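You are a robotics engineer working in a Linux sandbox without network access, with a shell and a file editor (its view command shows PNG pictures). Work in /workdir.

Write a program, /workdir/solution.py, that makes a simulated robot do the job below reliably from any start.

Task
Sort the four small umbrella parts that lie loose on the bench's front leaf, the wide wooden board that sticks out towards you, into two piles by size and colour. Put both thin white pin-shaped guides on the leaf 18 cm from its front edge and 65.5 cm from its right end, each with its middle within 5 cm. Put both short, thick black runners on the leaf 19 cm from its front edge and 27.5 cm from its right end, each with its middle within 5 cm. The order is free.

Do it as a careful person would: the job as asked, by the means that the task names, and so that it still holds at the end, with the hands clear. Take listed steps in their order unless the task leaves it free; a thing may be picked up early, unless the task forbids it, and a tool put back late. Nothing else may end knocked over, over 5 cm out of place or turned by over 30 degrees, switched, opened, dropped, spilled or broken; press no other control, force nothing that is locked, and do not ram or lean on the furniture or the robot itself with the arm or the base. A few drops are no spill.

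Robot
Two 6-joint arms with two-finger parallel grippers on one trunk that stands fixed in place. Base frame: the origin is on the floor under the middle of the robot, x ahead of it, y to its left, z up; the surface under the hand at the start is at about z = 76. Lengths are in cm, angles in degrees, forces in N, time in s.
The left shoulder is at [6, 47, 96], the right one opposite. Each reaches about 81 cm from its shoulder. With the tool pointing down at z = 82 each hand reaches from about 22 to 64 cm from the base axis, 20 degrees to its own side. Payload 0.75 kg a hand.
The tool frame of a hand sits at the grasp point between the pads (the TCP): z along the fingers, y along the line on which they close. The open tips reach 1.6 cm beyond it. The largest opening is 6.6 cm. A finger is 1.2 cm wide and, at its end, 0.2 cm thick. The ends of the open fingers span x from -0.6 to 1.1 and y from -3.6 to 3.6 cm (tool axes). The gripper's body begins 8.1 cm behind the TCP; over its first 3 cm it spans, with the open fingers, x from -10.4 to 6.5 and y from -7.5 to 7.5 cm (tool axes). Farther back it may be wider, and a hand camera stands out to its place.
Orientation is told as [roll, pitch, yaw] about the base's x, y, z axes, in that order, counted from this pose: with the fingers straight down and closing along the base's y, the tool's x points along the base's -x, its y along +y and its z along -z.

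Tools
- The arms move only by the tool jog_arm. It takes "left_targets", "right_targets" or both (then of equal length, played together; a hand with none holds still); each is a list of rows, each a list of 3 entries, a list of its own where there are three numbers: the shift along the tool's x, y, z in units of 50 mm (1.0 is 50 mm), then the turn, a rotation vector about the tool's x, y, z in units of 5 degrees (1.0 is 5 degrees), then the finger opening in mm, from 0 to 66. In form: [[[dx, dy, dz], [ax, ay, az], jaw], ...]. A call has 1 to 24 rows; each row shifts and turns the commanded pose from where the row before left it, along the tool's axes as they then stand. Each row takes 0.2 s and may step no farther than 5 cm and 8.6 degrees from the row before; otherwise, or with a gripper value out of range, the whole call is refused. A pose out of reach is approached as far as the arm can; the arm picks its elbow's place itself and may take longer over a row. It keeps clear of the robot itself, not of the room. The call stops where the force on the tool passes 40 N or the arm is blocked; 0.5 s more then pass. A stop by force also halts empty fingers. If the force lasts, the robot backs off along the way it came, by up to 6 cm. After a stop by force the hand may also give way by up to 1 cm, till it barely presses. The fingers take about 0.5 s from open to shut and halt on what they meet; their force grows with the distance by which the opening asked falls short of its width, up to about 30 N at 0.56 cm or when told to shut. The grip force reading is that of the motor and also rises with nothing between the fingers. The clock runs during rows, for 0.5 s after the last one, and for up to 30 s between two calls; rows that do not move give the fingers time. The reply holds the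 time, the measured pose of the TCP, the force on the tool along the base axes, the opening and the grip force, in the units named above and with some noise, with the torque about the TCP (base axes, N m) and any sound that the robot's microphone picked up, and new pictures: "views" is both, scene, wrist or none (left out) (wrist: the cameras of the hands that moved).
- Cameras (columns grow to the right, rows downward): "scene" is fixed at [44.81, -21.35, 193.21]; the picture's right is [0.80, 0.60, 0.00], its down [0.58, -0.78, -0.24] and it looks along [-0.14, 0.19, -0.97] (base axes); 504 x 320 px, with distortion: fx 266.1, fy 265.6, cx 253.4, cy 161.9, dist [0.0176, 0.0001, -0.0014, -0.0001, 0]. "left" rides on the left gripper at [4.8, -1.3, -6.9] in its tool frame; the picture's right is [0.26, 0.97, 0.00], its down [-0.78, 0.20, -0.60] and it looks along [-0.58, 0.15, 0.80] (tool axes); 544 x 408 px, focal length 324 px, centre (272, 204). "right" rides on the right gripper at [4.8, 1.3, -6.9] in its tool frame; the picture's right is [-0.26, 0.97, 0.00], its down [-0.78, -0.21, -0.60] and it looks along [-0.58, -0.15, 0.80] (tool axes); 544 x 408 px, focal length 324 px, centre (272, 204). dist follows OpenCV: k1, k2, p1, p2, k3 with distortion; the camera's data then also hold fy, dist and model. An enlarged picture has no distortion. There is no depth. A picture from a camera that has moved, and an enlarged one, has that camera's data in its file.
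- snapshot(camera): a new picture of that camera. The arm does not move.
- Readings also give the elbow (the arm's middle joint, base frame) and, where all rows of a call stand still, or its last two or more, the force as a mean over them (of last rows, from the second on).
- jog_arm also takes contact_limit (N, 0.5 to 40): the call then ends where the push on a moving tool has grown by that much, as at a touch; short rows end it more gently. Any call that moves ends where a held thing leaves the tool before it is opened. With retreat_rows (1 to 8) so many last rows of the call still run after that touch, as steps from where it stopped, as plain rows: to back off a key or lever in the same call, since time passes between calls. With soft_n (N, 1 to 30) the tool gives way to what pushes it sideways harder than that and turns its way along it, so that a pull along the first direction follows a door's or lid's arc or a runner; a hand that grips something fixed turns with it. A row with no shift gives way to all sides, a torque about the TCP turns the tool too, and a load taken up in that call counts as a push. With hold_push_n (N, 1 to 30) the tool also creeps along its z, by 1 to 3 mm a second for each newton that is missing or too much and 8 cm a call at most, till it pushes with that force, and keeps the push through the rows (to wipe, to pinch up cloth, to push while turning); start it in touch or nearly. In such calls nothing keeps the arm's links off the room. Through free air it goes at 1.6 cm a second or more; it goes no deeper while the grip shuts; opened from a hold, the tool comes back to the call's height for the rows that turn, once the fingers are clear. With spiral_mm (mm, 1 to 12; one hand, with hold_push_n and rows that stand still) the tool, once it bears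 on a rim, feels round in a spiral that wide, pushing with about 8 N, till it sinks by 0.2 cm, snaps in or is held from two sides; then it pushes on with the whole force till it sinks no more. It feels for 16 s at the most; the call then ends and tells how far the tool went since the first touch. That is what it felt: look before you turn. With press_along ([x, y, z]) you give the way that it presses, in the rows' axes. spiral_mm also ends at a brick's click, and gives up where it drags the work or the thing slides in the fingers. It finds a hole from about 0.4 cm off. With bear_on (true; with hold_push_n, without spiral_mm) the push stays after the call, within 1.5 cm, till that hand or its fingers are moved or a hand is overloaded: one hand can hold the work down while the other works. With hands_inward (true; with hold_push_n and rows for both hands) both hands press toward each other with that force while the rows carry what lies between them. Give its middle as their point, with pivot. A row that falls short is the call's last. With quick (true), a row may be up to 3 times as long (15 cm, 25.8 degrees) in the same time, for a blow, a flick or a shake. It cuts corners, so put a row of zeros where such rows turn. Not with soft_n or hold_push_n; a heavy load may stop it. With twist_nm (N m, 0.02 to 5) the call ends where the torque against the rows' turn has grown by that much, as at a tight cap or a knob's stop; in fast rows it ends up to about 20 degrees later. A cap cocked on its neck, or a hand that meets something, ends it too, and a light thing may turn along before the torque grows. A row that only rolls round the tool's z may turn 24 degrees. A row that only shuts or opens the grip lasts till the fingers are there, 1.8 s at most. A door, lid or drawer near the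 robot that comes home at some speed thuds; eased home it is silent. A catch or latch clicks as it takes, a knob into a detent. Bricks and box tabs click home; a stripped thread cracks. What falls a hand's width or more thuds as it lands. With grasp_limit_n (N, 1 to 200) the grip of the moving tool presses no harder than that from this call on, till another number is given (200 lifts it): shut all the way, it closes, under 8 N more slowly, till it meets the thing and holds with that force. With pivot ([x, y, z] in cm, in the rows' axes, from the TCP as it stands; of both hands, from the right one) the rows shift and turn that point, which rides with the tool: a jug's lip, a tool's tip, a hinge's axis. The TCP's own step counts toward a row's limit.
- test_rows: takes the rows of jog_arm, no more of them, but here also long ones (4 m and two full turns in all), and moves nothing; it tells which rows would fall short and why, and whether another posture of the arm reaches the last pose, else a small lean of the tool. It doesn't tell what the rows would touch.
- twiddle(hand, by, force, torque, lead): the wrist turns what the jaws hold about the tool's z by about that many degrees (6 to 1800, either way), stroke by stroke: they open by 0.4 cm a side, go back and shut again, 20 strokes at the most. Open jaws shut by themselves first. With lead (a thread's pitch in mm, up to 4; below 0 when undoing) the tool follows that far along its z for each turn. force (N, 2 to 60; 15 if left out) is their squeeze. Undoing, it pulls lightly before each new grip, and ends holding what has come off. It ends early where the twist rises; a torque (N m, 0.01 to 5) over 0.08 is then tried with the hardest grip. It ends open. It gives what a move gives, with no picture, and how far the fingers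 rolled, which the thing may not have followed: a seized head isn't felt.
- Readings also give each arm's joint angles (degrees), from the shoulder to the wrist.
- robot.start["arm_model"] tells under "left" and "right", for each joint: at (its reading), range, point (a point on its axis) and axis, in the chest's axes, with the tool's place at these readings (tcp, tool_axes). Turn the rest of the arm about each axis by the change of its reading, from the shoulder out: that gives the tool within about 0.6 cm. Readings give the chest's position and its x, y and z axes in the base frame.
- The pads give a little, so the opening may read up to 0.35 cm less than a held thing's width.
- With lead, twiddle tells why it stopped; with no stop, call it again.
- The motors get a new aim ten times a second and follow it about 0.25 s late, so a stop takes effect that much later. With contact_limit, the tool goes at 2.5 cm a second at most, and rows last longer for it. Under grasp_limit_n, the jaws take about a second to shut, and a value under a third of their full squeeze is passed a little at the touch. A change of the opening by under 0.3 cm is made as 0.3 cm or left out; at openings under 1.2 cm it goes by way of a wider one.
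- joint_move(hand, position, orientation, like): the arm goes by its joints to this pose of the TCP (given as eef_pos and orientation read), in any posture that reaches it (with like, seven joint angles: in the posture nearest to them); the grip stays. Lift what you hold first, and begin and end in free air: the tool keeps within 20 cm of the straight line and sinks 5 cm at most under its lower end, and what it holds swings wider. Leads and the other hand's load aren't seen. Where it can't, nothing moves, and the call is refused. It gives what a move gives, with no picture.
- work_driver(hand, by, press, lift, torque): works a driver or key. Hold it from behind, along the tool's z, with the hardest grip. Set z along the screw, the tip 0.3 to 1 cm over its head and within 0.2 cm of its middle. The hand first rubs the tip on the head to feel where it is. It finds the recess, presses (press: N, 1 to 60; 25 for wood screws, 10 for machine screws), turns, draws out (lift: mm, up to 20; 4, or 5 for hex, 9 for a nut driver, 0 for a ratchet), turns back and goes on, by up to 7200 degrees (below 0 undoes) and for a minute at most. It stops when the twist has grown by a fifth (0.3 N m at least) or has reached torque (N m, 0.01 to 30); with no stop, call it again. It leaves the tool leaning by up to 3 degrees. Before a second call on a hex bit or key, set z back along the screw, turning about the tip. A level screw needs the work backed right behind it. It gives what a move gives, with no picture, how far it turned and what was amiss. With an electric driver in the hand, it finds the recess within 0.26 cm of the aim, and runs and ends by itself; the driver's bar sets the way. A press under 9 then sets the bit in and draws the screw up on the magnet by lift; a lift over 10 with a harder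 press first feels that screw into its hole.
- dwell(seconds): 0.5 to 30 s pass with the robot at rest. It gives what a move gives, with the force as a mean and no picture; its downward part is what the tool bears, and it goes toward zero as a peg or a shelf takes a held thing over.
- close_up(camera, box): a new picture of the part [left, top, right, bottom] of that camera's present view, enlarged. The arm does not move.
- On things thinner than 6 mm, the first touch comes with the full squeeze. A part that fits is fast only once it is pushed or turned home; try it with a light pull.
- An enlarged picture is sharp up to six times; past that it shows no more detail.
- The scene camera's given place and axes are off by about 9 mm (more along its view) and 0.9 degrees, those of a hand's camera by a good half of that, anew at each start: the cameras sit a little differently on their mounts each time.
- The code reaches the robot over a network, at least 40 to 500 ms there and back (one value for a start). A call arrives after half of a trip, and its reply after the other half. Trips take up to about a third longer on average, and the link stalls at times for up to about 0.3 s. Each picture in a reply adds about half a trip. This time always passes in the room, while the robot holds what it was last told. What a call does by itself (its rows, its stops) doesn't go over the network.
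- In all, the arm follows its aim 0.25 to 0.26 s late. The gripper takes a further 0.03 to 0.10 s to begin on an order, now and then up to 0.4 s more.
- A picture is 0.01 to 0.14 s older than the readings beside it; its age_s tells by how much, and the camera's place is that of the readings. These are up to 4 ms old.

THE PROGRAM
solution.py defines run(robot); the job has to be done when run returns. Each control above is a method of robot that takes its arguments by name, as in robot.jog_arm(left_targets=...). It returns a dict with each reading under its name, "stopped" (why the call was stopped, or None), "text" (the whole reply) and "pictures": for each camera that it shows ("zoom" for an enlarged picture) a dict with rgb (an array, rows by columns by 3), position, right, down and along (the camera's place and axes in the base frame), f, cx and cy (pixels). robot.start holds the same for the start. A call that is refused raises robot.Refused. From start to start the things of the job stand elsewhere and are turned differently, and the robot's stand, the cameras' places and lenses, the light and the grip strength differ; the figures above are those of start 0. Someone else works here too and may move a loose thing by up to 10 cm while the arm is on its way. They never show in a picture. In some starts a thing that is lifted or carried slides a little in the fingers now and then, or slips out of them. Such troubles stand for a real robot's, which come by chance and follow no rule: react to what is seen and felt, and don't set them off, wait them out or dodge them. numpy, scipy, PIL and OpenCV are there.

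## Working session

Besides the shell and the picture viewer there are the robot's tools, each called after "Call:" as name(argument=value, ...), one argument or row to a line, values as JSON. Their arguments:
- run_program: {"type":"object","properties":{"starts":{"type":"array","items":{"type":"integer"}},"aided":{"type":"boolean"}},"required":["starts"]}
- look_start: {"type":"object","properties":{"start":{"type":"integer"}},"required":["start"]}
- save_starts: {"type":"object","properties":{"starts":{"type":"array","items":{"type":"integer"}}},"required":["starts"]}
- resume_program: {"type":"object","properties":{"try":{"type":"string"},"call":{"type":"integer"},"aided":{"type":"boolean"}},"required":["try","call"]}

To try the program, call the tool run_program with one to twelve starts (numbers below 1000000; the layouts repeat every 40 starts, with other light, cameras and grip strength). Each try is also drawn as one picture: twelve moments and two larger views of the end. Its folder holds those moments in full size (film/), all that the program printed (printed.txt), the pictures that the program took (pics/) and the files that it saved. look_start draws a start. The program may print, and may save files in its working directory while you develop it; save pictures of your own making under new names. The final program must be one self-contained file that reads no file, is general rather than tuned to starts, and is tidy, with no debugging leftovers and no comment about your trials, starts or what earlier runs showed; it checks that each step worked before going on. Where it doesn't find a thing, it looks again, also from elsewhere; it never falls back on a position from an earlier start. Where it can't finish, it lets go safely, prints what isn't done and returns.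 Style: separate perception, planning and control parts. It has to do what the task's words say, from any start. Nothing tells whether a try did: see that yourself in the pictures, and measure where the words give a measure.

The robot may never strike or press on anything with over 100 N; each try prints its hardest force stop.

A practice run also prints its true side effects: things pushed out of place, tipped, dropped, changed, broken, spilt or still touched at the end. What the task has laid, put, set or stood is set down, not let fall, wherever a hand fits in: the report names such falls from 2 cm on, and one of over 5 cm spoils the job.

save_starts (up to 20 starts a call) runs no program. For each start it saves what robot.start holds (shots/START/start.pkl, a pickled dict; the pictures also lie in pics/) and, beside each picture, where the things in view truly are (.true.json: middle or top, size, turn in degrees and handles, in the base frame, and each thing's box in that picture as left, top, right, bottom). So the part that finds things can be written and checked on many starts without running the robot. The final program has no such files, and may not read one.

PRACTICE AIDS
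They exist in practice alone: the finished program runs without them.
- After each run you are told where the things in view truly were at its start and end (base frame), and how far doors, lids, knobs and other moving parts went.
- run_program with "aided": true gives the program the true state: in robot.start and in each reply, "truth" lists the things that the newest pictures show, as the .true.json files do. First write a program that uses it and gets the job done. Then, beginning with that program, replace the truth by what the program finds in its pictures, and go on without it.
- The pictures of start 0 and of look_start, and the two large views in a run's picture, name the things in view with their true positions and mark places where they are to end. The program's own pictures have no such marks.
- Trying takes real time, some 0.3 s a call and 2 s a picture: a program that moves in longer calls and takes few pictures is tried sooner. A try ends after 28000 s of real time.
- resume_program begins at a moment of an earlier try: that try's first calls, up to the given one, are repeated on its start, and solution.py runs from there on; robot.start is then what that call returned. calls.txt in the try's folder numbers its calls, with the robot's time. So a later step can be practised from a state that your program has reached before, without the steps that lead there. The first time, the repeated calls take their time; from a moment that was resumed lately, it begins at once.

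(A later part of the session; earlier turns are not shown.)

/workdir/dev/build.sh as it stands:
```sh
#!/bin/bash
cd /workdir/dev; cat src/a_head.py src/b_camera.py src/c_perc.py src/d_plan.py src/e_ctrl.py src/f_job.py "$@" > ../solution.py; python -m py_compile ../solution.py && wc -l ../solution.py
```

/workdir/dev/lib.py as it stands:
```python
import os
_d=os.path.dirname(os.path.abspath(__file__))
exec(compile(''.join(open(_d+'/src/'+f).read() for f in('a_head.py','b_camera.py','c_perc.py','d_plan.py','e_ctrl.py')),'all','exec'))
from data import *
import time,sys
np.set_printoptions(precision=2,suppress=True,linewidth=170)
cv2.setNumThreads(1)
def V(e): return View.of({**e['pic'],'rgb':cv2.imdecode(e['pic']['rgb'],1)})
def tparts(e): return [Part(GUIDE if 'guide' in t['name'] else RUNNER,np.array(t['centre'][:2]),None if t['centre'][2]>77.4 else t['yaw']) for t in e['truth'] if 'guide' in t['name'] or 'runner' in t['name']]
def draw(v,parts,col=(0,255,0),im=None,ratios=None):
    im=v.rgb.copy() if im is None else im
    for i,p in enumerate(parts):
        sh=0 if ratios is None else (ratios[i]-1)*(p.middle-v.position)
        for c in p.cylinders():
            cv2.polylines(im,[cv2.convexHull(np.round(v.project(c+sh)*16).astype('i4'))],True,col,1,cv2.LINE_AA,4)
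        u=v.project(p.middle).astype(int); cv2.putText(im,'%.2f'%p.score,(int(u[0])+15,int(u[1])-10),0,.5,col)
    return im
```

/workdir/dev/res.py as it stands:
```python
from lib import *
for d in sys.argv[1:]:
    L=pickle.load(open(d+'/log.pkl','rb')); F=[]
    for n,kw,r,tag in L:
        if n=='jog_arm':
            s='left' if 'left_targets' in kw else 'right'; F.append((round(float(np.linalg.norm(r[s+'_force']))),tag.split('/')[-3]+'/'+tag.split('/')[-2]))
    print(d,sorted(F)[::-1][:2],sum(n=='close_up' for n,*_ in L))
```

```bash
cd /workdir/dev && cat src/e_ctrl* src/f_job*; cat debug.py logwrap.py
```

```text
# ======================================================================================
# Control
# ======================================================================================

JOINTS = [0, 1, 3, 4, 5, 6]  # the readings that belong to real joints
FAST, STEADY, SLOW = 3.0, 1.6, 0.6  # cm a row, on average
MAX_ROWS, MAX_ROW_SHIFT, MAX_ROW_TURN = 24, 4.9, 8.4
CLOSING_FORCE, OPENING_FORCE = 18.0, 5.0  # readings at which the fingers may move, in N
TRAVEL_Z = BENCH_Z + 12.0
EARLY_TOUCH = 1.3  # a hand that comes to rest this much too high is not on the bench


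class Kinematics:
    """Joint angles to tool pose and back, from the robot's own arm model."""

    def __init__(self, model, chest):
        self.angles = np.array(model["at"], float)[JOINTS]
        self.points = chest.to_base(model["point"])[JOINTS]
        self.axes = (np.array(model["axis"]) @ chest.axes.T)[JOINTS]
        axes = Rotation.from_matrix(chest.axes @ np.transpose(model["tool_axes"])).as_matrix()
        self.tool = Pose(chest.to_base(model["tcp"]), axes)
        self.shoulder = self.points[1]

    def _chain(self, angles):
        turn, shift, axes, points = np.eye(3), np.zeros(3), [], []
        steps = rotation(self.axes * (angles - self.angles)[:, None])
        for axis, point, step in zip(self.axes, self.points, steps):
            axes.append(turn @ axis)
            points.append(turn @ point + shift)
            turn, shift = turn @ step, shift + turn @ (point - step @ point)
        pose = Pose(turn @ self.tool.position + shift, turn @ self.tool.axes)
        return pose, np.array(axes), np.array(points)

    def pose(self, angles):
        return self._chain(angles)[0]

    def solve(self, goal, near):
        """The joint angles for a pose, in the posture of the given ones."""
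        angles = np.array(near, float)
        for _ in range(30):
            pose, axes, points = self._chain(angles)
            error = np.append(goal.position - pose.position,
                              rotation_vector(goal.axes @ pose.axes.T))
            if np.abs(error).max() < 0.002:
                return angles
            jacobian = np.hstack([np.radians(np.cross(axes, pose.position - points)), axes]).T
            step = np.linalg.lstsq(jacobian, error, rcond=1e-4)[0]
            angles += step * min(1.0, 8.0 / np.abs(step).max())
        raise Setback("a pose is out of reach")


class Arm:
    """One arm, moved along straight lines with its joints' friction made up for.

    A joint only moves once its command leads it by a certain angle. The command is
    therefore kept as the wanted joint angles plus a lead, which swings to the edge of
    the friction band in whichever way the joint has to go.
    """

    def __init__(self, robot, side):
        self.robot, self.side = robot, side
        start = robot.start
        chest = Pose(np.array(start["chest position"]), np.transpose(start["chest axes"]))
        self.kinematics = Kinematics(start["arm_model"][side], chest)
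        self.shoulder = self.kinematics.shoulder
        self._read(start)
        self.wanted = self.angles
        self.lead = np.array([0.0, -0.4, -0.4, 0.0, 0.0, 0.0])
        self.jaw = WIDE_OPEN

    def _read(self, reply):
        self.pose = Pose(np.array(reply[f"{self.side}_eef_pos"], float),
                         tool_axes(reply[f"{self.side}_orientation"]))
        self.opening = reply[f"{self.side}_opening"]
        self.force = float(np.linalg.norm(reply[f"{self.side}_force"]))
        self.angles = np.array(reply[f"{self.side}_joint angles"], float)[JOINTS]

    def _friction_band(self, pose):
        """The leads at which the joints slip; the shoulder's grow with its load."""
        extra_reach = distance(pose.position[:2], self.shoulder[:2]) - 50.0
        low = np.array([-0.17, -2.1 - 0.038 * extra_reach, -1.0, -0.15, -0.27, -0.17])
        high = np.array([0.17, 0.33 - 0.012 * extra_reach, 0.0, 0.15, 0.35, 0.17])
        return low, high

    def _rows(self, begin, end):
        """Rows of jog_arm that take the commanded pose from one pose to another."""
        turn = rotation_vector(begin.axes.T @ end.axes)
        shift = end.position - begin.position
        count = 1 + int(max(np.linalg.norm(shift) / MAX_ROW_SHIFT,
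                            np.linalg.norm(turn) / MAX_ROW_TURN))
        return [[(shift @ begin.towards(end, index / count).axes / count / 5.0).tolist(),
                 (turn / count / 5.0).tolist(), 10.0 * self.jaw] for index in range(count)]

    def _still_row(self, jaw):
        return [[0.0, 0.0, 0.0], [0.0, 0.0, 0.0], 10.0 * float(np.clip(jaw, 0.0, WIDE_OPEN))]

    def _play(self, rows, picture=False):
        """Run the rows and return the last reply; a stop is a setback."""
        for first in range(0, len(rows), MAX_ROWS):
            arguments = {f"{self.side}_targets": rows[first:first + MAX_ROWS]}
            if picture and first + MAX_ROWS >= len(rows):
                arguments["views"] = "wrist"
            try:
                reply = self.robot.jog_arm(**arguments)
                self._read(reply)
                trouble = reply["stopped"]
            except self.robot.Refused as refusal:
                trouble = f"refused: {refusal}"
            if trouble:
                self.wanted, self.lead = self.angles, np.zeros(6)
                raise Setback(f"the {self.side} arm stopped ({trouble})")
        return reply

    def _line(self, goal, pace):
        """Rows for a straight move that sets off and arrives gently."""
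        begin = self.kinematics.pose(self.wanted)
        turn = np.linalg.norm(rotation_vector(goal.axes @ begin.axes.T))
        count = 2 + int(max(distance(begin.position, goal.position) / pace, turn / 5.0))
        wanted, lead, rows = self.wanted, self.lead, []
        command = self.kinematics.pose(wanted + lead)
        for share in (1 - np.cos(np.linspace(0, np.pi, count + 1)[1:])) / 2:
            pose = begin.towards(goal, share)
            angles = self.kinematics.solve(pose, wanted)
            lead = np.clip(lead + 20.0 * (angles - wanted), *self._friction_band(pose))
            wanted, previous, command = angles, command, self.kinematics.pose(angles + lead)
            rows += self._rows(previous, command)
        self.wanted, self.lead = wanted, lead
        return rows

    def move(self, goal, pace=FAST, jaw=None, picture=False):
        """Move through free air; with picture, return what the hand camera then sees."""
        if stretch(self.shoulder, goal) > FULL_REACH:
            raise Setback("a pose is out of reach")
        self.jaw = self.jaw if jaw is None else jaw
        rows = self._line(goal, pace) + [self._still_row(self.jaw)] * (3 if picture else 1)
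        reply = self._play(rows, picture)
        # A slipping joint that ends off its aim shows that its friction band lies elsewhere.
        low, high = self._friction_band(goal)
        slipping = np.isclose(self.lead, low, atol=0.02) | np.isclose(self.lead, high, atol=0.02)
        self.lead = self.lead + np.where(slipping, 0.2, 1.0) * (self.wanted - self.angles)
        self.wanted = self.angles
        return reply["pictures"][self.side] if picture else None

    def move_exactly(self, goal, pace=STEADY, jaw=None, tolerance=0.2):
        for _ in range(3):
            self.move(goal, pace, jaw)
            if distance(self.pose.position[:2], goal.position[:2]) < tolerance:
                return

    def lower(self, goal, till_touch):
        """Go down to a pose, or from there on till the hand bears lightly on something.

        The joints are soft, so a few millimetres past the touch make a few newtons.
        Returns how far above the pose the hand came to rest.
        """
        self._play(self._line(goal, SLOW) + [self._still_row(self.jaw)])
        for depth in np.arange(0.3, 2.0, 0.3) if till_touch else ():
            height = self.pose.position[2]
            if height - goal.position[2] + depth > 1.1:
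                break
            self._play(self._line(goal.raised(-depth), SLOW))
            if height - self.pose.position[2] < 0.1:
                break
        self.lead, self.wanted = self.lead + self.wanted - self.angles, self.angles
        return self.pose.position[2] - goal.position[2]

    def ease(self, force):
        """Slacken the command till the force reading, friction included, is about this low."""
        if self.force <= force:
            return
        slack = np.mean(self._friction_band(self.pose), axis=0)
        lead = slack + force / self.force * (self.lead - slack)
        rows = self._rows(self.kinematics.pose(self.wanted + self.lead),
                          self.kinematics.pose(self.angles + lead))
        self.wanted, self.lead = self.angles, lead
        self._play(rows)

    def set_jaw(self, jaw):
        """Open or shut the fingers slowly, with the arm at rest."""
        count = 1 + int(abs(jaw - self.opening) / 0.6)
        steps = np.linspace(self.opening, jaw, count + 1)[1:]
        self.jaw = jaw
        self._play([self._still_row(step) for step in [*steps, jaw]])


class SceneCamera:
    """The fixed camera over the bench."""
    CLOSE_UP_CELL = 0.08  # cm of bench to a pixel

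    def __init__(self, robot):
        self.robot = robot
        self.whole = View.of(robot.start["pictures"]["scene"])

    def look(self):
        self.whole = View.of(self.robot.snapshot(camera="scene")["pictures"]["scene"])
        return self.whole

    def close_up(self, xy):
        """An enlarged view of a place, and the place in the middle of that view."""
        whole, point = self.whole, np.append(xy, BENCH_Z)
        cell = distance(point, whole.position) / whole.focal[0]
        size = np.round(whole.size / np.clip(cell / self.CLOSE_UP_CELL, 1.5, 6.0))
        corner = np.clip(np.round(whole.project(point) - size / 2), 0, whole.size - size)
        box = [int(value) for value in (*corner, *(corner + size))]
        view = View.of(self.robot.close_up(camera="scene", box=box)["pictures"]["zoom"])
        ray = view.axes @ np.append((view.size / 2 - view.centre) / view.focal, 1.0)
        return view, (view.position + ray * (BENCH_Z - view.position[2]) / ray[2])[:2]


class Hand:
    """An arm with its camera: looks, picks up, sets down and gets out of the way."""

    def __init__(self, robot, side):
        self.arm = Arm(robot, side)
        self.camera = HandCamera(robot.start["pictures"][side], self.arm.pose)
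        self.grasp = None

    def holds(self):
        return self.grasp is not None and self.grasp.widths[0] < self.arm.opening < self.grasp.widths[1]

    def _check_hold(self, when):
        if not self.holds():
            raise Setback(f"the {self.grasp.part.kind} is not between the fingers {when}")

    def look(self, pose, pace=FAST):
        picture = self.arm.move(pose, pace, jaw=WIDE_OPEN, picture=True)
        return self.camera.view(picture, self.arm.pose)

    def pick_up(self, grasp):
        """Take hold of the part; returns how far above the planned pose the hand is."""
        arm, lies = self.arm, not grasp.part.stands
        arm.move_exactly(grasp.entry(), jaw=grasp.opening)
        if arm.lower(grasp.touching(grasp.opening), till_touch=lies) > EARLY_TOUCH:
            raise Setback(f"the fingers met something above the {grasp.part.kind}")
        if abs(grasp.roll) > 6:
            # A rolled hand's lower fingertip leaves the bench as it closes.
            arm.ease(CLOSING_FORCE)
            arm.set_jaw(grasp.widths[1] + 0.3)
            arm.lower(arm.pose, till_touch=True)
        arm.ease(CLOSING_FORCE)
        self.grasp = grasp
        arm.set_jaw(0.0)
        self._check_hold("after closing")
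        return arm.pose.position[2] - grasp.pose().position[2]

    def carry(self, pose, height):
        """Lift the part and bring it this high over a pose."""
        self.arm.move(self.arm.pose.raised(height), STEADY)
        self._check_hold("after lifting")
        self.arm.move_exactly(pose.raised(height))
        self._check_hold("after carrying")

    def set_down(self, pose, height):
        """Lower the part till it bears on the bench, and let go."""
        arm = self.arm
        if arm.lower(pose, till_touch=True) > EARLY_TOUCH + 0.5:
            back = direction(heading_of(self.grasp.part.xy - pose.position[:2]))
            arm.move(pose.raised(height), STEADY)
            arm.move(Pose(pose.position + np.append(5.0 * back, height), pose.axes), STEADY)
            raise Setback("something lies where the part was to go")
        self._let_go()

    def _let_go(self):
        self.arm.ease(OPENING_FORCE)
        self.arm.set_jaw(self.grasp.opening)
        self.grasp = None

    def withdraw(self, aside=0.0):
        """Put down what is still held, rise clear of the parts and park."""
        arm, parked = self.arm, parking_pose(self.arm.shoulder, aside)
        if self.grasp is not None and arm.opening > self.grasp.widths[0]:
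            height = arm.pose.position[2] - self.grasp.pose().position[2]
            arm.lower(arm.pose.raised(-height), till_touch=True)
            self._let_go()
        self.grasp = None
        if arm.pose.position[2] < TRAVEL_Z - 1.0:
            inward = direction(heading_of(arm.shoulder - arm.pose.position))
            clear = np.append(arm.pose.position[:2] + 1.5 * inward, TRAVEL_Z)
            arm.move(Pose(clear, arm.pose.axes), STEADY)
        if distance(arm.pose.position, parked.position) > 2.0:
            arm.move(parked, jaw=WIDE_OPEN)


# ======================================================================================
# The job, round by round
# ======================================================================================

MAX_ROUNDS = 24
PARKING_PLACES = (0.0, 25.0)  # how far aside the arms wait, look by look
LOOKS = ((Grasp.far_look, FAST), (Grasp.near_look, STEADY))


class Job:
    """Surveys the leaf and moves one part a round, till a survey shows all in place."""

    def __init__(self, robot):
        self.hands = {side: Hand(robot, side) for side in ("left", "right")}
        self.shoulders = {side: hand.arm.shoulder for side, hand in self.hands.items()}
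        self.scene = SceneCamera(robot)
        self.scene_leaf = self.layout = None  # as the scene camera sees them
        self.offset = np.zeros(2)  # from there to where the arms find things
        self.offset_known = False
        self.end_by_hand = None  # a point on the leaf's right end, if only a hand can see it
        self.hints = []  # where parts are likely to be

    @property
    def leaf(self):
        if self.end_by_hand is None:
            return self.scene_leaf
        return self.scene_leaf.ending_at(self.end_by_hand - self.offset)

    def clear_hands(self, aside=0.0):
        for hand in self.hands.values():
            hand.withdraw(aside)

    def measure_leaf(self):
        for aside in PARKING_PLACES:
            self.clear_hands(aside)
            leaf = find_leaf(self.scene.look())
            if leaf is not None and leaf.end_shows:
                break
        if leaf is None:
            raise Setback("the leaf's front edge was not found")
        self.end_by_hand = None if leaf.end_shows else self.seek_right_end(leaf)
        self.scene_leaf = leaf

    def seek_right_end(self, leaf):
        """Follow the leaf with the right hand's camera from where the scene picture ends."""
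        hand = self.hands["right"]
        for beyond in range(0, 41, 8):
            place = leaf.place(LEAF_DEPTH / 2, -beyond)
            for lookout, pace in LOOKS:
                stance = None if place is None else plan_lookout(hand.arm.shoulder, place)
                if stance is None:
                    break
                view = hand.look(lookout(stance), pace)
                place = Wood(TopView(view, place, reach=14.0, cell=0.1)).right_end(leaf)
                if place is not None and lookout is Grasp.near_look:
                    return place
        raise Setback("the leaf's right end was not found")

    def survey(self):
        """Look over the leaf from above till all parts have been seen."""
        layout, views = Layout(self.leaf, []), []
        for place in places_to_search(self.leaf, self.hints):
            if not layout.missing():
                break
            if self.scene.whole.shows(place, 4.5) and not any(view.shows(place, 4.5) for view in views):
                view, middle = self.scene.close_up(place)
                views.append(view)
                layout = layout.including(parts_from_above(view, middle, self.leaf), same_within=0.8)
        return layout

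    def search_by_hand(self, layout):
        """Look with the hand cameras for the parts that don't show from above."""
        views = []
        for place in np.array(places_to_search(self.leaf, self.hints)) + self.offset:
            if not layout.missing():
                break
            side, other = ("left", "right") if place[1] > 0 else ("right", "left")
            stance = plan_lookout(self.shoulders[side], place)
            if stance is None or any(distance(place, middle) < 9.0 and view.shows(place, 1.0)
                                     for view, middle in views):
                continue
            self.hands[other].withdraw()
            view = self.hands[side].look(stance.far_look())
            views.append((view, place))
            parts = [part.shifted(-self.offset) for part in parts_from_hand(view, place, 11.0, self.leaf.shifted(self.offset))]
            parts = [part for part in layout.sure().strangers(parts, within=2.5)
                     if part.kind in layout.missing() and self.leaf.is_free(part.xy)]
            layout = layout.including(parts, same_within=2.5)
        self.clear_hands()
        return layout

    def approach(self, errand, style, wary):
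        """Bring a hand over its part, looking twice on the way; returns grasp and obstacles.

        If wary, any sign that things have moved since the survey is a setback.
        """
        hand, layout = self.hands[errand.side], self.layout.shifted(self.offset)
        expected = layout.parts[errand.index]

        def plan(part, layout, strangers, like):
            obstacles = layout.obstacles(errand.index, strangers)
            goal = layout.leaf.place(*errand.place)
            grasp = plan_grasp(hand.arm.shoulder, part, goal, obstacles, style, like)
            if grasp is None:
                raise Setback(f"the {part.kind} is out of the {errand.side} hand's reach")
            return grasp, obstacles

        grasp, obstacles = plan(expected, layout, [], None)
        sightings, within = [], 3.5 if self.offset_known else 7.0
        for lookout, pace in LOOKS:
            view = hand.look(lookout(grasp), pace)
            seen = parts_from_hand(view, grasp.part.xy, within + 5.0, layout.leaf)
            found = recognise(grasp.part, layout.parts, seen, within)
            if found is None:
                raise Setback(f"the {expected.kind} is not where it was seen")
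            sightings.append(Sighting(found, view.position, hand.arm.pose.position))
            part, within = triangulate(sightings), 2.5
            shift = part.xy - expected.xy
            layout = self.layout.shifted(self.offset + shift)
            strangers = layout.strangers([other.shifted(part.xy - found.xy) for other in seen], 2.0)
            if wary and (strangers or self.offset_known and np.linalg.norm(shift) > 2.0 and len(sightings) > 1):
                raise Setback("things are not where they were seen")
            grasp, obstacles = plan(part, layout, strangers, grasp)
        self.offset, self.offset_known = self.offset + shift, True
        return grasp, obstacles

    def run_errand(self, errand, style, wary):
        hand = self.hands[errand.side]
        grasp, obstacles = self.approach(errand, style, wary)
        middle = self.leaf.place(*errand.place) + self.offset
        release = plan_release(hand.arm.shoulder, grasp, middle, errand, obstacles)
        if release is None:
            raise Setback(f"the place for the {grasp.part.kind} is out of reach")
        height = plan_carry_height(grasp, release, obstacles)
        pose = release.pose().raised(hand.pick_up(grasp))
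        hand.carry(pose, height)
        hand.set_down(pose, height)
        self.hints[errand.index] = release.part.xy - self.offset
        hand.arm.move(release.entry(), SLOW)

    def play_round(self, setbacks):
        """Survey the leaf and move one part; False if there is none left to move."""
        if self.leaf is None:
            self.measure_leaf()
        self.clear_hands()
        before, self.layout = self.layout, self.survey()
        if self.layout.missing() and not self.layout.sure().misplaced():
            self.layout = self.search_by_hand(self.layout)
        self.hints = [part.xy for part in self.layout.parts] + self.hints * bool(self.layout.missing())
        changed = before is None or bool(before.strangers(self.layout.parts, within=0.8))
        if not changed:
            self.offset, self.offset_known = np.clip(self.offset, -2.5, 2.5), False
        errands = [plan_errand(self.shoulders, self.layout.shifted(self.offset), index)
                   for index in self.layout.misplaced()]
        errands = [errand for errand in errands if errand is not None]
        if errands:
            style = STYLES[setbacks % len(STYLES)]
            self.run_errand(errands[setbacks // len(STYLES) % len(errands)], style, wary=changed)
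        return bool(errands)

    def work(self):
        setbacks = 0
        for _ in range(MAX_ROUNDS):
            try:
                if not self.play_round(setbacks):
                    return
                setbacks = 0
            except Setback as setback:
                setbacks += 1
                print(f"Looking again: {setback}.")
        self.give_up()

    def give_up(self):
        for _ in range(3):
            try:
                self.clear_hands()
                self.layout = self.leaf and self.survey()
                return
            except Setback as setback:
                print(f"While letting go: {setback}.")

    def report(self):
        if self.layout is None:
            print("Not done: the leaf was not found, so no part has been sorted.")
            return
        for index, part in enumerate(self.layout.parts):
            state = "Not done" if index in self.layout.misplaced() else "Done"
            print(f"{state}: a {part.kind} is {self.layout.way_left(part):.1f} cm from its place.")
        for kind in self.layout.missing(LIKELY_SCORE):
            print(f"Not done: not every {kind} was found.")


def run(robot):
    job = Job(robot)
    job.work()
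    job.report()


# ---- development only: short trace ----
_pu=Hand.pick_up
def _pick(self,g):
    z=_pu(self,g); print(' ',g.part.kind[0],self.arm.side[0],g.part.xy.round(1),'rpy %d %d %d c%.0f s%.2f z%.1f w%.2f'%(g.roll,g.pitch,g.yaw,g.cost,g.part.score,z,self.arm.opening)); return z
Hand.pick_up=_pick
SNAP=False
_sj=Arm.set_jaw
def _set(self,j):
    if j==0 and SNAP: self.robot.snapshot(camera=self.side)
    _sj(self,j)
Arm.set_jaw=_set


# ---- development only: record every call ----
import pickle as _pk, time as _time
class _Log:
    def __init__(s, robot):
        s._r=robot; s.start=robot.start; s.Refused=robot.Refused; s.log=[]; s._add('start',{},robot.start); s.tag=''
    def _add(s,name,kw,r):
        r=dict(r); r['pictures']={k:{**p,'rgb':cv2.imencode('.png',np.ascontiguousarray(p['rgb']))[1]} for k,p in (r.get('pictures') or {}).items()}
        import traceback
        s.log.append((name,kw,r,'/'.join(f.name for f in traceback.extract_stack()[:-2] if 'solution' in f.filename and f.name not in('run','<module>'))))
    def __getattr__(s,name):
        def f(**kw):
            r=getattr(s._r,name)(**kw); s._add(name,kw,r); return r
        return f
_run=run
def run(robot):
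    L=_Log(robot)
    try: _run(L)
    finally: _pk.dump(L.log,open('log.pkl','wb'))
```

```bash
cd /workdir/dev && ./build.sh debug.py logwrap.py
```

```text
1452 ../solution.py
```

Call:
run_program(
  starts=[59,14,41,42,43,44,45,46],
)

```text
start 59: the program ran to its end; ended at 179 s after 75 calls; force stops 0; side effects: none; picture: runs/012_start59/film.png
truly, at the start (base frame, cm): white spring guide middle [47.1, 3.8, 76.4], turned -70.0 degrees; bench front leaf top [40.0, 13.0, 76.0], turned -90.0 degrees; black runner middle [50.4, -7.3, 77.6], turned -6.0 degrees; white spring guide middle [33.3, 4.6, 76.4], turned -43.0 degrees; black runner middle [42.6, -10.0, 77.6], turned 56.0 degrees; umbrella shaft middle [58.9, -11.5, 76.7], turned -80.0 degrees; umbrella shaft middle [61.1, -15.0, 77.8], turned -78.0 degrees; umbrella shaft middle [61.4, -15.0, 76.7], turned -81.0 degrees; umbrella shaft middle [62.9, -16.2, 77.9], turned -80.0 degrees; umbrella shaft middle [64.7, -15.0, 78.7], turned -81.0 degrees; umbrella shaft middle [64.3, -15.8, 77.5], turned -80.0 degrees; umbrella shaft middle [63.8, -18.7, 76.7], turned -80.0 degrees; umbrella shaft middle [66.7, -15.2, 79.1], turned -80.0 degrees; umbrella shaft middle [65.4, -16.4, 76.7], turned -80.0 degrees; umbrella shaft middle [66.4, -20.1, 77.9], turned -81.0 degrees; umbrella shaft middle [67.2, -16.7, 77.8], turned -81.0 degrees
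truly, at the end (base frame, cm): white spring guide middle [45.9, 16.4, 76.4], turned -55.0 degrees; bench front leaf top [40.0, 13.0, 76.0], turned -90.0 degrees; black runner middle [43.9, -21.8, 77.6], turned -77.0 degrees; white spring guide middle [43.1, 14.4, 76.4], turned -43.0 degrees; black runner middle [46.2, -24.6, 77.6], turned 55.0 degrees; spring coil middle [63.5, -56.7, 77.0], slid to -0.0 (shut 0.0, open -5.5); spring coil middle [63.9, -55.2, 77.5], slid to -0.0 (shut 0.0, open -5.5); spring coil middle [63.9, -66.8, 77.5], slid to -0.0 (shut 0.0, open -5.5); spring coil middle [63.4, -68.2, 77.0], slid to -0.0 (shut 0.0, open -5.5); spring coil middle [67.0, -54.9, 78.9], slid to 0.0 (shut 0.0, open -5.5)
truly, parts that move: spring coil slides from 0 (shut) to -55 (open) mm: -0 at the start, -0 to -0 on the way, 0 at the end
  r r [ 42.7 -10.6] rpy 0 0 24 c0 s0.95 z-0.1 w2.02
  r r [50.1 -7.9] rpy 0 -16 31 c13 s0.96 z0.2 w1.96
  g l [47.3  4.6] rpy 0 -16 -72 c16 s0.86 z-0.0 w0.36
  g l [33.6  5.4] rpy 0 0 -44 c1 s0.89 z-0.1 w0.36
Done: a guide is 2.0 cm from its place.
Done: a guide is 1.5 cm from its place.
Done: a runner is 1.5 cm from its place.
Done: a runner is 2.3 cm from its place.

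start 14: the program ran to its end; ended at 183 s after 77 calls; force stops 0; side effects: none; picture: runs/012_start14/film.png
truly, at the start (base frame, cm): white spring guide middle [42.4, 7.2, 76.4], turned 4.0 degrees; bench front leaf top [35.0, 18.0, 76.0], turned -90.0 degrees; black runner middle [45.0, -6.8, 77.6], turned -133.0 degrees; white spring guide middle [30.3, 6.4, 76.4], turned -63.0 degrees; black runner middle [32.8, -9.2, 77.6], turned -144.0 degrees; umbrella shaft middle [56.1, -10.0, 77.8], turned -78.0 degrees; umbrella shaft middle [53.9, -6.5, 76.7], turned -80.0 degrees; umbrella shaft middle [57.9, -11.2, 77.9], turned -80.0 degrees; umbrella shaft middle [56.4, -10.0, 76.7], turned -81.0 degrees; umbrella shaft middle [59.7, -10.0, 78.7], turned -81.0 degrees; umbrella shaft middle [59.3, -10.8, 77.5], turned -80.0 degrees; umbrella shaft middle [58.8, -13.7, 76.7], turned -80.0 degrees; umbrella shaft middle [61.7, -10.2, 79.1], turned -80.0 degrees; umbrella shaft middle [61.4, -15.1, 77.9], turned -81.0 degrees; umbrella shaft middle [60.4, -11.4, 76.7], turned -80.0 degrees; umbrella shaft middle [62.2, -11.7, 77.8], turned -81.0 degrees
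truly, at the end (base frame, cm): white spring guide middle [40.3, 21.8, 76.4], turned -56.0 degrees; bench front leaf top [35.0, 18.0, 76.0], turned -90.0 degrees; black runner middle [38.9, -15.3, 77.6], turned 169.0 degrees; white spring guide middle [37.6, 19.9, 76.4], turned -62.0 degrees; black runner middle [41.4, -18.3, 77.6], turned -145.0 degrees; spring coil middle [58.5, -51.7, 77.0], slid to -0.0 (shut 0.0, open -5.5); spring coil middle [58.9, -61.8, 77.5], slid to -0.0 (shut 0.0, open -5.5); spring coil middle [58.9, -50.2, 77.5], slid to -0.0 (shut 0.0, open -5.5); spring coil middle [58.4, -63.2, 77.0], slid to -0.0 (shut 0.0, open -5.5); spring coil middle [62.0, -61.5, 78.8], slid to 0.0 (shut 0.0, open -5.5); spring coil middle [62.0, -49.9, 78.9], slid to 0.0 (shut 0.0, open -5.5); spring coil middle [58.5, -73.5, 77.5], slid to -0.0 (shut 0.0, open -5.5); spring coil middle [63.2, -50.2, 78.9], slid to 0.0 (shut 0.0, open -5.5); spring coil middle [63.6, -61.7, 79.1], slid to 0.0 (shut 0.0, open -5.5); spring coil middle [58.0, -74.9, 77.0], slid to -0.0 (shut 0.0, open -5.5); spring coil middle [65.1, -51.7, 78.8], slid to 0.0 (shut 0.0, open -5.5)
truly, parts that move: spring coil slides from 0 (shut) to -55 (open) mm: -0 at the start, -0 to -0 on the way, 0 at the end
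  r r [32.6 -9.1] rpy 0 0 34 c0 s1.00 z-0.4 w1.98
  r r [44.9 -6.7] rpy 0 -8 25 c5 s0.99 z0.1 w1.98
  g l [42.2  6.4] rpy 0 -4 4 c5 s0.92 z0.2 w0.36
  g l [29.9  5.4] rpy 0 0 -62 c2 s0.92 z0.1 w0.36
Done: a guide is 1.7 cm from its place.
Done: a guide is 1.7 cm from its place.
Done: a runner is 1.8 cm from its place.
Done: a runner is 2.1 cm from its place.

start 41: the program ran to its end; ended at 196 s after 77 calls; force stops 0; side effects: none; picture: runs/012_start41/film.png
truly, at the start (base frame, cm): white spring guide middle [41.7, 9.9, 76.4], turned 107.0 degrees; bench front leaf top [35.0, 18.0, 76.0], turned -90.0 degrees; black runner middle [31.7, -6.4, 77.6], turned 1.0 degrees; white spring guide middle [30.5, 9.8, 76.4], turned 64.0 degrees; black runner middle [25.9, -6.5, 77.6], turned 57.0 degrees; umbrella shaft middle [56.1, -10.0, 77.8], turned -78.0 degrees; umbrella shaft middle [53.9, -6.5, 76.7], turned -80.0 degrees; umbrella shaft middle [57.9, -11.2, 77.9], turned -80.0 degrees; umbrella shaft middle [56.4, -10.0, 76.7], turned -81.0 degrees; umbrella shaft middle [59.7, -10.0, 78.7], turned -81.0 degrees; umbrella shaft middle [58.8, -13.7, 76.7], turned -80.0 degrees; umbrella shaft middle [59.3, -10.8, 77.5], turned -80.0 degrees; umbrella shaft middle [61.4, -15.1, 77.9], turned -81.0 degrees; umbrella shaft middle [61.7, -10.2, 79.1], turned -80.0 degrees; umbrella shaft middle [60.4, -11.4, 76.7], turned -80.0 degrees; umbrella shaft middle [62.2, -11.7, 77.8], turned -81.0 degrees
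truly, at the end (base frame, cm): white spring guide middle [40.3, 22.5, 76.4], turned 153.0 degrees; bench front leaf top [35.0, 18.0, 76.0], turned -90.0 degrees; black runner middle [42.0, -18.0, 77.6], turned 1.0 degrees; white spring guide middle [38.8, 19.5, 76.4], turned 126.0 degrees; black runner middle [38.7, -16.2, 77.6], turned 11.0 degrees; spring coil middle [58.5, -51.7, 77.0], slid to -0.0 (shut 0.0, open -5.5); spring coil middle [58.9, -50.2, 77.5], slid to -0.0 (shut 0.0, open -5.5); spring coil middle [58.9, -61.8, 77.5], slid to -0.0 (shut 0.0, open -5.5); spring coil middle [58.4, -63.2, 77.0], slid to -0.0 (shut 0.0, open -5.5); spring coil middle [62.0, -49.9, 78.9], slid to 0.0 (shut 0.0, open -5.5); spring coil middle [62.0, -61.5, 78.8], slid to 0.0 (shut 0.0, open -5.5); spring coil middle [63.2, -50.2, 78.9], slid to 0.0 (shut 0.0, open -5.5); spring coil middle [63.6, -61.7, 79.1], slid to 0.0 (shut 0.0, open -5.5); spring coil middle [58.5, -73.5, 77.5], slid to -0.0 (shut 0.0, open -5.5); spring coil middle [58.0, -74.9, 77.0], slid to -0.0 (shut 0.0, open -5.5); spring coil middle [65.1, -51.7, 78.8], slid to 0.0 (shut 0.0, open -5.5)
truly, parts that move: spring coil slides from 0 (shut) to -55 (open) mm: 0 at the start, 0 to 0 on the way, 0 at the end
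  r r [31.6 -6. ] rpy 0 0 37 c0 s1.01 z-0.2 w1.98
  r r [25.8 -6. ] rpy 0 0 34 c0 s1.00 z-0.2 w1.94
  g l [41.9 10.2] rpy 0 0 -76 c3 s0.89 z0.0 w0.36
  g l [30.7 10.1] rpy 0 0 -118 c5 s0.88 z0.1 w0.36
Done: a guide is 1.7 cm from its place.
Done: a guide is 1.6 cm from its place.
Done: a runner is 1.8 cm from its place.
Done: a runner is 1.9 cm from its place.

start 42: the program ran to its end; ended at 190 s after 76 calls; force stops 0; side effects: none; picture: runs/012_start42/film.png
truly, at the start (base frame, cm): white spring guide middle [43.2, 6.3, 76.4], turned -125.0 degrees; bench front leaf top [40.0, 18.0, 76.0], turned -90.0 degrees; black runner middle [49.3, -5.6, 77.6], turned -125.0 degrees; white spring guide middle [35.5, 3.9, 76.4], turned -105.0 degrees; black runner middle [41.2, -3.4, 77.6], turned 125.0 degrees; umbrella shaft middle [61.1, -10.0, 77.8], turned -78.0 degrees; umbrella shaft middle [58.9, -6.5, 76.7], turned -80.0 degrees; umbrella shaft middle [61.4, -10.0, 76.7], turned -81.0 degrees; umbrella shaft middle [62.9, -11.2, 77.9], turned -80.0 degrees; umbrella shaft middle [63.8, -13.7, 76.7], turned -80.0 degrees; umbrella shaft middle [64.7, -10.0, 78.7], turned -81.0 degrees; umbrella shaft middle [64.3, -10.8, 77.5], turned -80.0 degrees; umbrella shaft middle [66.4, -15.1, 77.9], turned -81.0 degrees; umbrella shaft middle [66.7, -10.2, 79.1], turned -80.0 degrees; umbrella shaft middle [65.4, -11.4, 76.7], turned -80.0 degrees; umbrella shaft middle [67.2, -11.7, 77.8], turned -81.0 degrees
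truly, at the end (base frame, cm): white spring guide middle [45.4, 22.2, 76.4], turned -35.0 degrees; bench front leaf top [40.0, 18.0, 76.0], turned -90.0 degrees; black runner middle [44.5, -19.1, 77.6], turned -125.0 degrees; white spring guide middle [42.8, 19.7, 76.4], turned -30.0 degrees; black runner middle [45.8, -16.0, 77.6], turned 141.0 degrees; spring coil middle [63.5, -51.7, 77.0], slid to -0.0 (shut 0.0, open -5.5); spring coil middle [63.9, -50.2, 77.5], slid to -0.0 (shut 0.0, open -5.5); spring coil middle [63.9, -61.8, 77.5], slid to -0.0 (shut 0.0, open -5.5); spring coil middle [63.4, -63.2, 77.0], slid to -0.0 (shut 0.0, open -5.5); spring coil middle [67.0, -61.5, 78.8], slid to 0.0 (shut 0.0, open -5.5); spring coil middle [67.0, -49.9, 78.9], slid to 0.0 (shut 0.0, open -5.5)
truly, parts that move: spring coil slides from 0 (shut) to -55 (open) mm: -0 at the start, -0 to -0 on the way, 0 at the end
  r r [49.2 -5. ] rpy 0 -20 34 c17 s1.00 z-0.1 w1.99
  r r [41.1 -3. ] rpy 0 -8 31 c6 s1.01 z0.0 w1.99
  g l [43.3  6.5] rpy 4 0 -126 c13 s0.89 z0.2 w0.39
  g l [35.6  4. ] rpy 0 0 -106 c4 s0.91 z0.1 w0.39
Done: a guide is 2.0 cm from its place.
Done: a guide is 1.5 cm from its place.
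Done: a runner is 1.9 cm from its place.
Done: a runner is 1.5 cm from its place.

start 43: the program ran to its end; ended at 187 s after 77 calls; force stops 0; side effects: none; picture: runs/012_start43/film.png
truly, at the start (base frame, cm): white spring guide middle [40.4, 5.6, 76.4], turned 64.0 degrees; bench front leaf top [35.0, 18.0, 76.0], turned -90.0 degrees; black runner middle [36.9, -1.1, 77.6], turned 78.0 degrees; white spring guide middle [32.8, 6.1, 76.4], turned 134.0 degrees; black runner middle [26.5, -2.3, 77.6], turned -88.0 degrees; umbrella shaft middle [56.1, -10.0, 77.8], turned -78.0 degrees; umbrella shaft middle [53.9, -6.5, 76.7], turned -80.0 degrees; umbrella shaft middle [57.9, -11.2, 77.9], turned -80.0 degrees; umbrella shaft middle [56.4, -10.0, 76.7], turned -81.0 degrees; umbrella shaft middle [58.8, -13.7, 76.7], turned -80.0 degrees; umbrella shaft middle [59.7, -10.0, 78.7], turned -81.0 degrees; umbrella shaft middle [59.3, -10.8, 77.5], turned -80.0 degrees; umbrella shaft middle [61.4, -15.1, 77.9], turned -81.0 degrees; umbrella shaft middle [61.7, -10.2, 79.1], turned -80.0 degrees; umbrella shaft middle [60.4, -11.4, 76.7], turned -80.0 degrees; umbrella shaft middle [62.5, -15.2, 76.7], turned -80.0 degrees
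truly, at the end (base frame, cm): white spring guide middle [39.9, 22.2, 76.4], turned 139.0 degrees; bench front leaf top [35.0, 18.0, 76.0], turned -90.0 degrees; black runner middle [40.3, -19.2, 77.6], turned 78.0 degrees; white spring guide middle [38.3, 19.7, 76.4], turned 134.0 degrees; black runner middle [40.8, -15.0, 77.6], turned -60.0 degrees; spring coil middle [58.5, -51.7, 77.0], slid to -0.0 (shut 0.0, open -5.5); spring coil middle [58.9, -61.8, 77.5], slid to -0.0 (shut 0.0, open -5.5); spring coil middle [58.9, -50.2, 77.5], slid to -0.0 (shut 0.0, open -5.5); spring coil middle [58.4, -63.2, 77.0], slid to -0.0 (shut 0.0, open -5.5); spring coil middle [62.0, -61.5, 78.8], slid to 0.0 (shut 0.0, open -5.5); spring coil middle [62.0, -49.9, 78.9], slid to 0.0 (shut 0.0, open -5.5); spring coil middle [58.5, -73.5, 77.5], slid to -0.0 (shut 0.0, open -5.5); spring coil middle [63.2, -50.2, 78.9], slid to 0.0 (shut 0.0, open -5.5); spring coil middle [63.6, -61.7, 79.1], slid to 0.0 (shut 0.0, open -5.5); spring coil middle [58.0, -74.9, 77.0], slid to -0.0 (shut 0.0, open -5.5); spring coil middle [65.1, -51.7, 78.8], slid to 0.0 (shut 0.0, open -5.5)
truly, parts that move: spring coil slides from 0 (shut) to -55 (open) mm: -0 at the start, -0 to -0 on the way, 0 at the end
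  r r [37.4 -1.6] rpy 0 -4 35 c4 s1.01 z-0.3 w1.99
  r r [27.  -2.8] rpy 0 0 34 c0 s1.01 z-0.3 w1.99
  g l [40.3  6.4] rpy 0 0 -112 c6 s0.90 z0.4 w0.39
  g l [33.   6.9] rpy 0 0 -42 c1 s0.82 z0.4 w0.39
Done: a guide is 1.2 cm from its place.
Done: a guide is 1.8 cm from its place.
Done: a runner is 1.9 cm from its place.
Done: a runner is 2.4 cm from its place.

start 44: the program ran to its end; ended at 207 s after 79 calls; force stops 0; side effects: none; picture: runs/012_start44/film.png
truly, at the start (base frame, cm): white spring guide middle [48.5, 1.2, 76.4], turned 13.0 degrees; bench front leaf top [40.0, 13.0, 76.0], turned -90.0 degrees; black runner middle [36.8, -13.5, 77.6], turned 117.0 degrees; white spring guide middle [32.0, 0.8, 76.4], turned 93.0 degrees; black runner middle [32.8, -13.7, 77.6], turned 6.0 degrees; umbrella shaft middle [61.1, -15.0, 77.8], turned -78.0 degrees; umbrella shaft middle [58.9, -11.5, 76.7], turned -80.0 degrees; umbrella shaft middle [62.9, -16.2, 77.9], turned -80.0 degrees; umbrella shaft middle [61.4, -15.0, 76.7], turned -81.0 degrees; umbrella shaft middle [63.8, -18.7, 76.7], turned -80.0 degrees; umbrella shaft middle [64.7, -15.0, 78.7], turned -81.0 degrees; umbrella shaft middle [64.3, -15.8, 77.5], turned -80.0 degrees; umbrella shaft middle [66.4, -20.1, 77.9], turned -81.0 degrees; umbrella shaft middle [66.7, -15.2, 79.1], turned -80.0 degrees; umbrella shaft middle [65.4, -16.4, 76.7], turned -80.0 degrees; umbrella shaft middle [67.2, -16.7, 77.8], turned -81.0 degrees
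truly, at the end (base frame, cm): white spring guide middle [46.0, 17.9, 76.4], turned -57.0 degrees; bench front leaf top [40.0, 13.0, 76.0], turned -90.0 degrees; black runner middle [46.7, -23.5, 77.6], turned 117.0 degrees; white spring guide middle [43.3, 15.1, 76.4], turned 124.0 degrees; black runner middle [44.3, -20.4, 77.6], turned 80.0 degrees; spring coil middle [63.5, -56.7, 77.0], slid to -0.0 (shut 0.0, open -5.5); spring coil middle [63.9, -55.2, 77.5], slid to -0.0 (shut 0.0, open -5.5); spring coil middle [63.9, -66.8, 77.5], slid to -0.0 (shut 0.0, open -5.5); spring coil middle [63.4, -68.2, 77.0], slid to -0.0 (shut 0.0, open -5.5); spring coil middle [67.0, -54.9, 78.9], slid to 0.0 (shut 0.0, open -5.5)
truly, parts that move: spring coil slides from 0 (shut) to -55 (open) mm: -0 at the start, -0 to -0 on the way, 0 at the end
  r r [ 36.9 -14. ] rpy 0 0 26 c0 s0.99 z-0.2 w1.98
  r r [ 32.9 -14.2] rpy 0 0 30 c0 s1.00 z-0.2 w1.95
  g l [48.9  1. ] rpy -4 -28 4 c57 s0.83 z0.6 w0.36
  g l [31.9  0.3] rpy 0 0 -84 c3 s0.86 z0.2 w0.36
Done: a guide is 1.8 cm from its place.
Done: a guide is 2.1 cm from its place.
Done: a runner is 1.9 cm from its place.
Done: a runner is 2.0 cm from its place.

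start 45: the program ran to its end; ended at 214 s after 78 calls; force stops 0; side effects: none; picture: runs/012_start45/film.png
truly, at the start (base frame, cm): white spring guide middle [48.9, 6.5, 76.4], turned 116.0 degrees; bench front leaf top [45.0, 18.0, 76.0], turned -90.0 degrees; black runner middle [49.7, -0.9, 77.6], turned -172.0 degrees; white spring guide middle [41.0, 8.0, 76.4], turned -44.0 degrees; black runner middle [32.8, -3.6, 77.6], turned -131.0 degrees; umbrella shaft middle [66.1, -10.0, 77.8], turned -78.0 degrees; umbrella shaft middle [63.9, -6.5, 76.7], turned -80.0 degrees; umbrella shaft middle [66.4, -10.0, 76.7], turned -81.0 degrees; umbrella shaft middle [68.0, -11.2, 77.9], turned -80.0 degrees; umbrella shaft middle [68.8, -13.7, 76.7], turned -80.0 degrees; umbrella shaft middle [69.7, -10.0, 78.7], turned -81.0 degrees; umbrella shaft middle [69.3, -10.8, 77.5], turned -80.0 degrees; umbrella shaft middle [71.4, -15.1, 77.9], turned -81.0 degrees; umbrella shaft middle [70.4, -11.3, 76.7], turned -80.0 degrees; umbrella shaft middle [71.7, -10.2, 79.1], turned -80.0 degrees; umbrella shaft middle [72.2, -11.6, 77.8], turned -81.0 degrees
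truly, at the end (base frame, cm): white spring guide middle [49.4, 21.5, 76.4], turned 147.0 degrees; bench front leaf top [45.0, 18.0, 76.0], turned -90.0 degrees; black runner middle [50.2, -19.6, 77.6], turned 153.0 degrees; white spring guide middle [48.4, 18.6, 76.4], turned -29.0 degrees; black runner middle [50.4, -16.4, 77.6], turned -85.0 degrees
  r r [49.8 -1.2] rpy 0 -28 46 c30 s0.99 z0.2 w1.98
  r r [32.9 -3.8] rpy 0 0 38 c0 s1.02 z-0.0 w1.98
  g l [48.7  6. ] rpy 0 -16 -62 c15 s0.83 z0.1 w0.37
  g l [40.9  7.6] rpy 0 0 -43 c1 s0.91 z-0.1 w0.37
Done: a guide is 1.4 cm from its place.
Done: a guide is 1.8 cm from its place.
Done: a runner is 2.1 cm from its place.
Done: a runner is 1.3 cm from its place.

start 46: the program ran to its end; ended at 177 s after 77 calls; force stops 0; side effects: none; picture: runs/012_start46/film.png
truly, at the start (base frame, cm): white spring guide middle [37.1, 6.7, 76.4], turned 97.0 degrees; bench front leaf top [40.0, 13.0, 76.0], turned -90.0 degrees; black runner middle [49.4, -13.5, 77.6], turned -153.0 degrees; white spring guide middle [31.8, 4.7, 76.4], turned 138.0 degrees; black runner middle [36.3, -9.6, 77.6], turned 140.0 degrees; umbrella shaft middle [58.9, -11.5, 76.7], turned -80.0 degrees; umbrella shaft middle [61.1, -15.0, 77.8], turned -78.0 degrees; umbrella shaft middle [61.4, -15.0, 76.7], turned -81.0 degrees; umbrella shaft middle [62.9, -16.2, 77.9], turned -80.0 degrees; umbrella shaft middle [64.7, -15.0, 78.7], turned -81.0 degrees; umbrella shaft middle [64.3, -15.8, 77.5], turned -80.0 degrees; umbrella shaft middle [63.8, -18.7, 76.7], turned -80.0 degrees; umbrella shaft middle [66.7, -15.2, 79.1], turned -80.0 degrees; umbrella shaft middle [65.4, -16.4, 76.7], turned -80.0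 degrees; umbrella shaft middle [66.4, -20.1, 77.9], turned -81.0 degrees; umbrella shaft middle [67.2, -16.7, 77.8], turned -81.0 degrees
truly, at the end (base frame, cm): white spring guide middle [45.6, 16.5, 76.4], turned 112.0 degrees; bench front leaf top [40.0, 13.0, 76.0], turned -90.0 degrees; black runner middle [44.8, -24.0, 77.6], turned -139.0 degrees; white spring guide middle [43.0, 15.1, 76.4], turned 123.0 degrees; black runner middle [47.0, -20.6, 77.6], turned 153.0 degrees; spring coil middle [63.5, -56.7, 77.0], slid to -0.0 (shut 0.0, open -5.5); spring coil middle [63.9, -55.2, 77.5], slid to -0.0 (shut 0.0, open -5.5); spring coil middle [63.9, -66.8, 77.5], slid to -0.0 (shut 0.0, open -5.5); spring coil middle [63.4, -68.2, 77.0], slid to -0.0 (shut 0.0, open -5.5); spring coil middle [67.0, -54.9, 78.9], slid to 0.0 (shut 0.0, open -5.5)
truly, parts that move: spring coil slides from 0 (shut) to -55 (open) mm: -0 at the start, -0 to -0 on the way, 0 at the end
  r r [ 49.4 -13.3] rpy 0 -4 17 c4 s1.00 z-0.5 w1.98
  r r [36.2 -9.5] rpy 0 0 31 c0 s1.00 z-0.2 w1.96
  g l [36.6  6.4] rpy 0 0 -74 c3 s0.86 z0.3 w0.36
  g l [32.   4.4] rpy 0 0 -33 c0 s0.78 z0.3 w0.36
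Done: a guide is 1.5 cm from its place.
Done: a guide is 1.5 cm from its place.
Done: a runner is 1.8 cm from its place.
Done: a runner is 2.4 cm from its place.
```

```bash
cd /workdir; ls runs/012_start59; cd dev; cat rise.py; python rise.py ../runs/012_start*; python res.py ../runs/012_start*
```

```text
calls.txt
film
film.png
log.pkl
pics
printed.txt
solution.py
import pickle,sys,numpy as np
for d in sys.argv[1:]:
    L=[l for l in pickle.load(open(d+'/log.pkl','rb')) if l[0]=='jog_arm']; out=[]
    for i,(n,kw,r,tag) in enumerate(L):
        s='left' if 'left_targets' in kw else 'right'
        if 'set_jaw' in tag and kw[s+'_targets'][-1][2]==0:
            z=[L[j][2][s+'_eef_pos'][2] for j in(i-2,i-1,i)]
            out.append('%s %+.2f %+.2f F%2.0f/%2.0f w%.2f'%(s[0],z[1]-z[0],z[2]-z[1],L[i-1][2][s+'_force'][2],r[s+'_force'][2],r[s+'_opening']))
    print(d[8:].ljust(12),' | '.join(out[1:]))
012_start14  r -2.98 -0.03 F 4/ 5 w1.98 | l -0.01 -0.02 F11/ 8 w0.36 | l -0.01 -0.02 F14/11 w0.36
012_start41  r -3.18 -0.04 F 5/ 7 w1.94 | l -0.01 +0.01 F10/ 8 w0.36 | l -0.01 -0.02 F11/14 w0.36
012_start42  r -2.93 -0.03 F 4/ 3 w1.99 | l +0.01 -0.07 F 7/ 7 w0.39 | l +0.00 -0.03 F13/14 w0.39
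012_start43  r -2.97 -0.24 F 6/ 5 w1.99 | l +0.00 -0.05 F15/10 w0.39 | l -0.01 -0.06 F17/14 w0.39
012_start44  r -3.10 -0.13 F 6/ 6 w1.95 | l +0.05 +0.06 F 4/ 2 w0.36 | l +0.00 -0.01 F10/11 w0.36
012_start45  r -2.73 -0.16 F 6/ 5 w1.98 | l -0.01 -0.02 F 9/ 8 w0.37 | l -0.07 -0.04 F10/ 8 w0.37
012_start46  r -3.00 -0.17 F 5/ 4 w1.96 | l +0.00 -0.05 F13/13 w0.36 | l +0.00 -0.06 F18/12 w0.36
012_start59  r +0.09 +0.16 F 1/ 4 w1.96 | l -0.01 -0.01 F 9/ 9 w0.36 | l +0.00 -0.02 F11/11 w0.36
../runs/012_start14 [(28, 'move_exactly/move'), (26, 'move_exactly/move')] 13
../runs/012_start41 [(21, 'move_exactly/move'), (20, 'move_exactly/move')] 13
../runs/012_start42 [(25, 'move_exactly/move'), (24, 'move_exactly/move')] 10
../runs/012_start43 [(25, 'move_exactly/move'), (24, 'move_exactly/move')] 11
../runs/012_start44 [(30, 'pick_up/ease'), (27, 'pick_up/lower')] 14
../runs/012_start45 [(26, 'move_exactly/move'), (25, 'pick_up/lower')] 13
../runs/012_start46 [(29, 'move_exactly/move'), (24, 'look/move')] 13
../runs/012_start59 [(24, 'move_exactly/move'), (24, 'move_exactly/move')] 11
```

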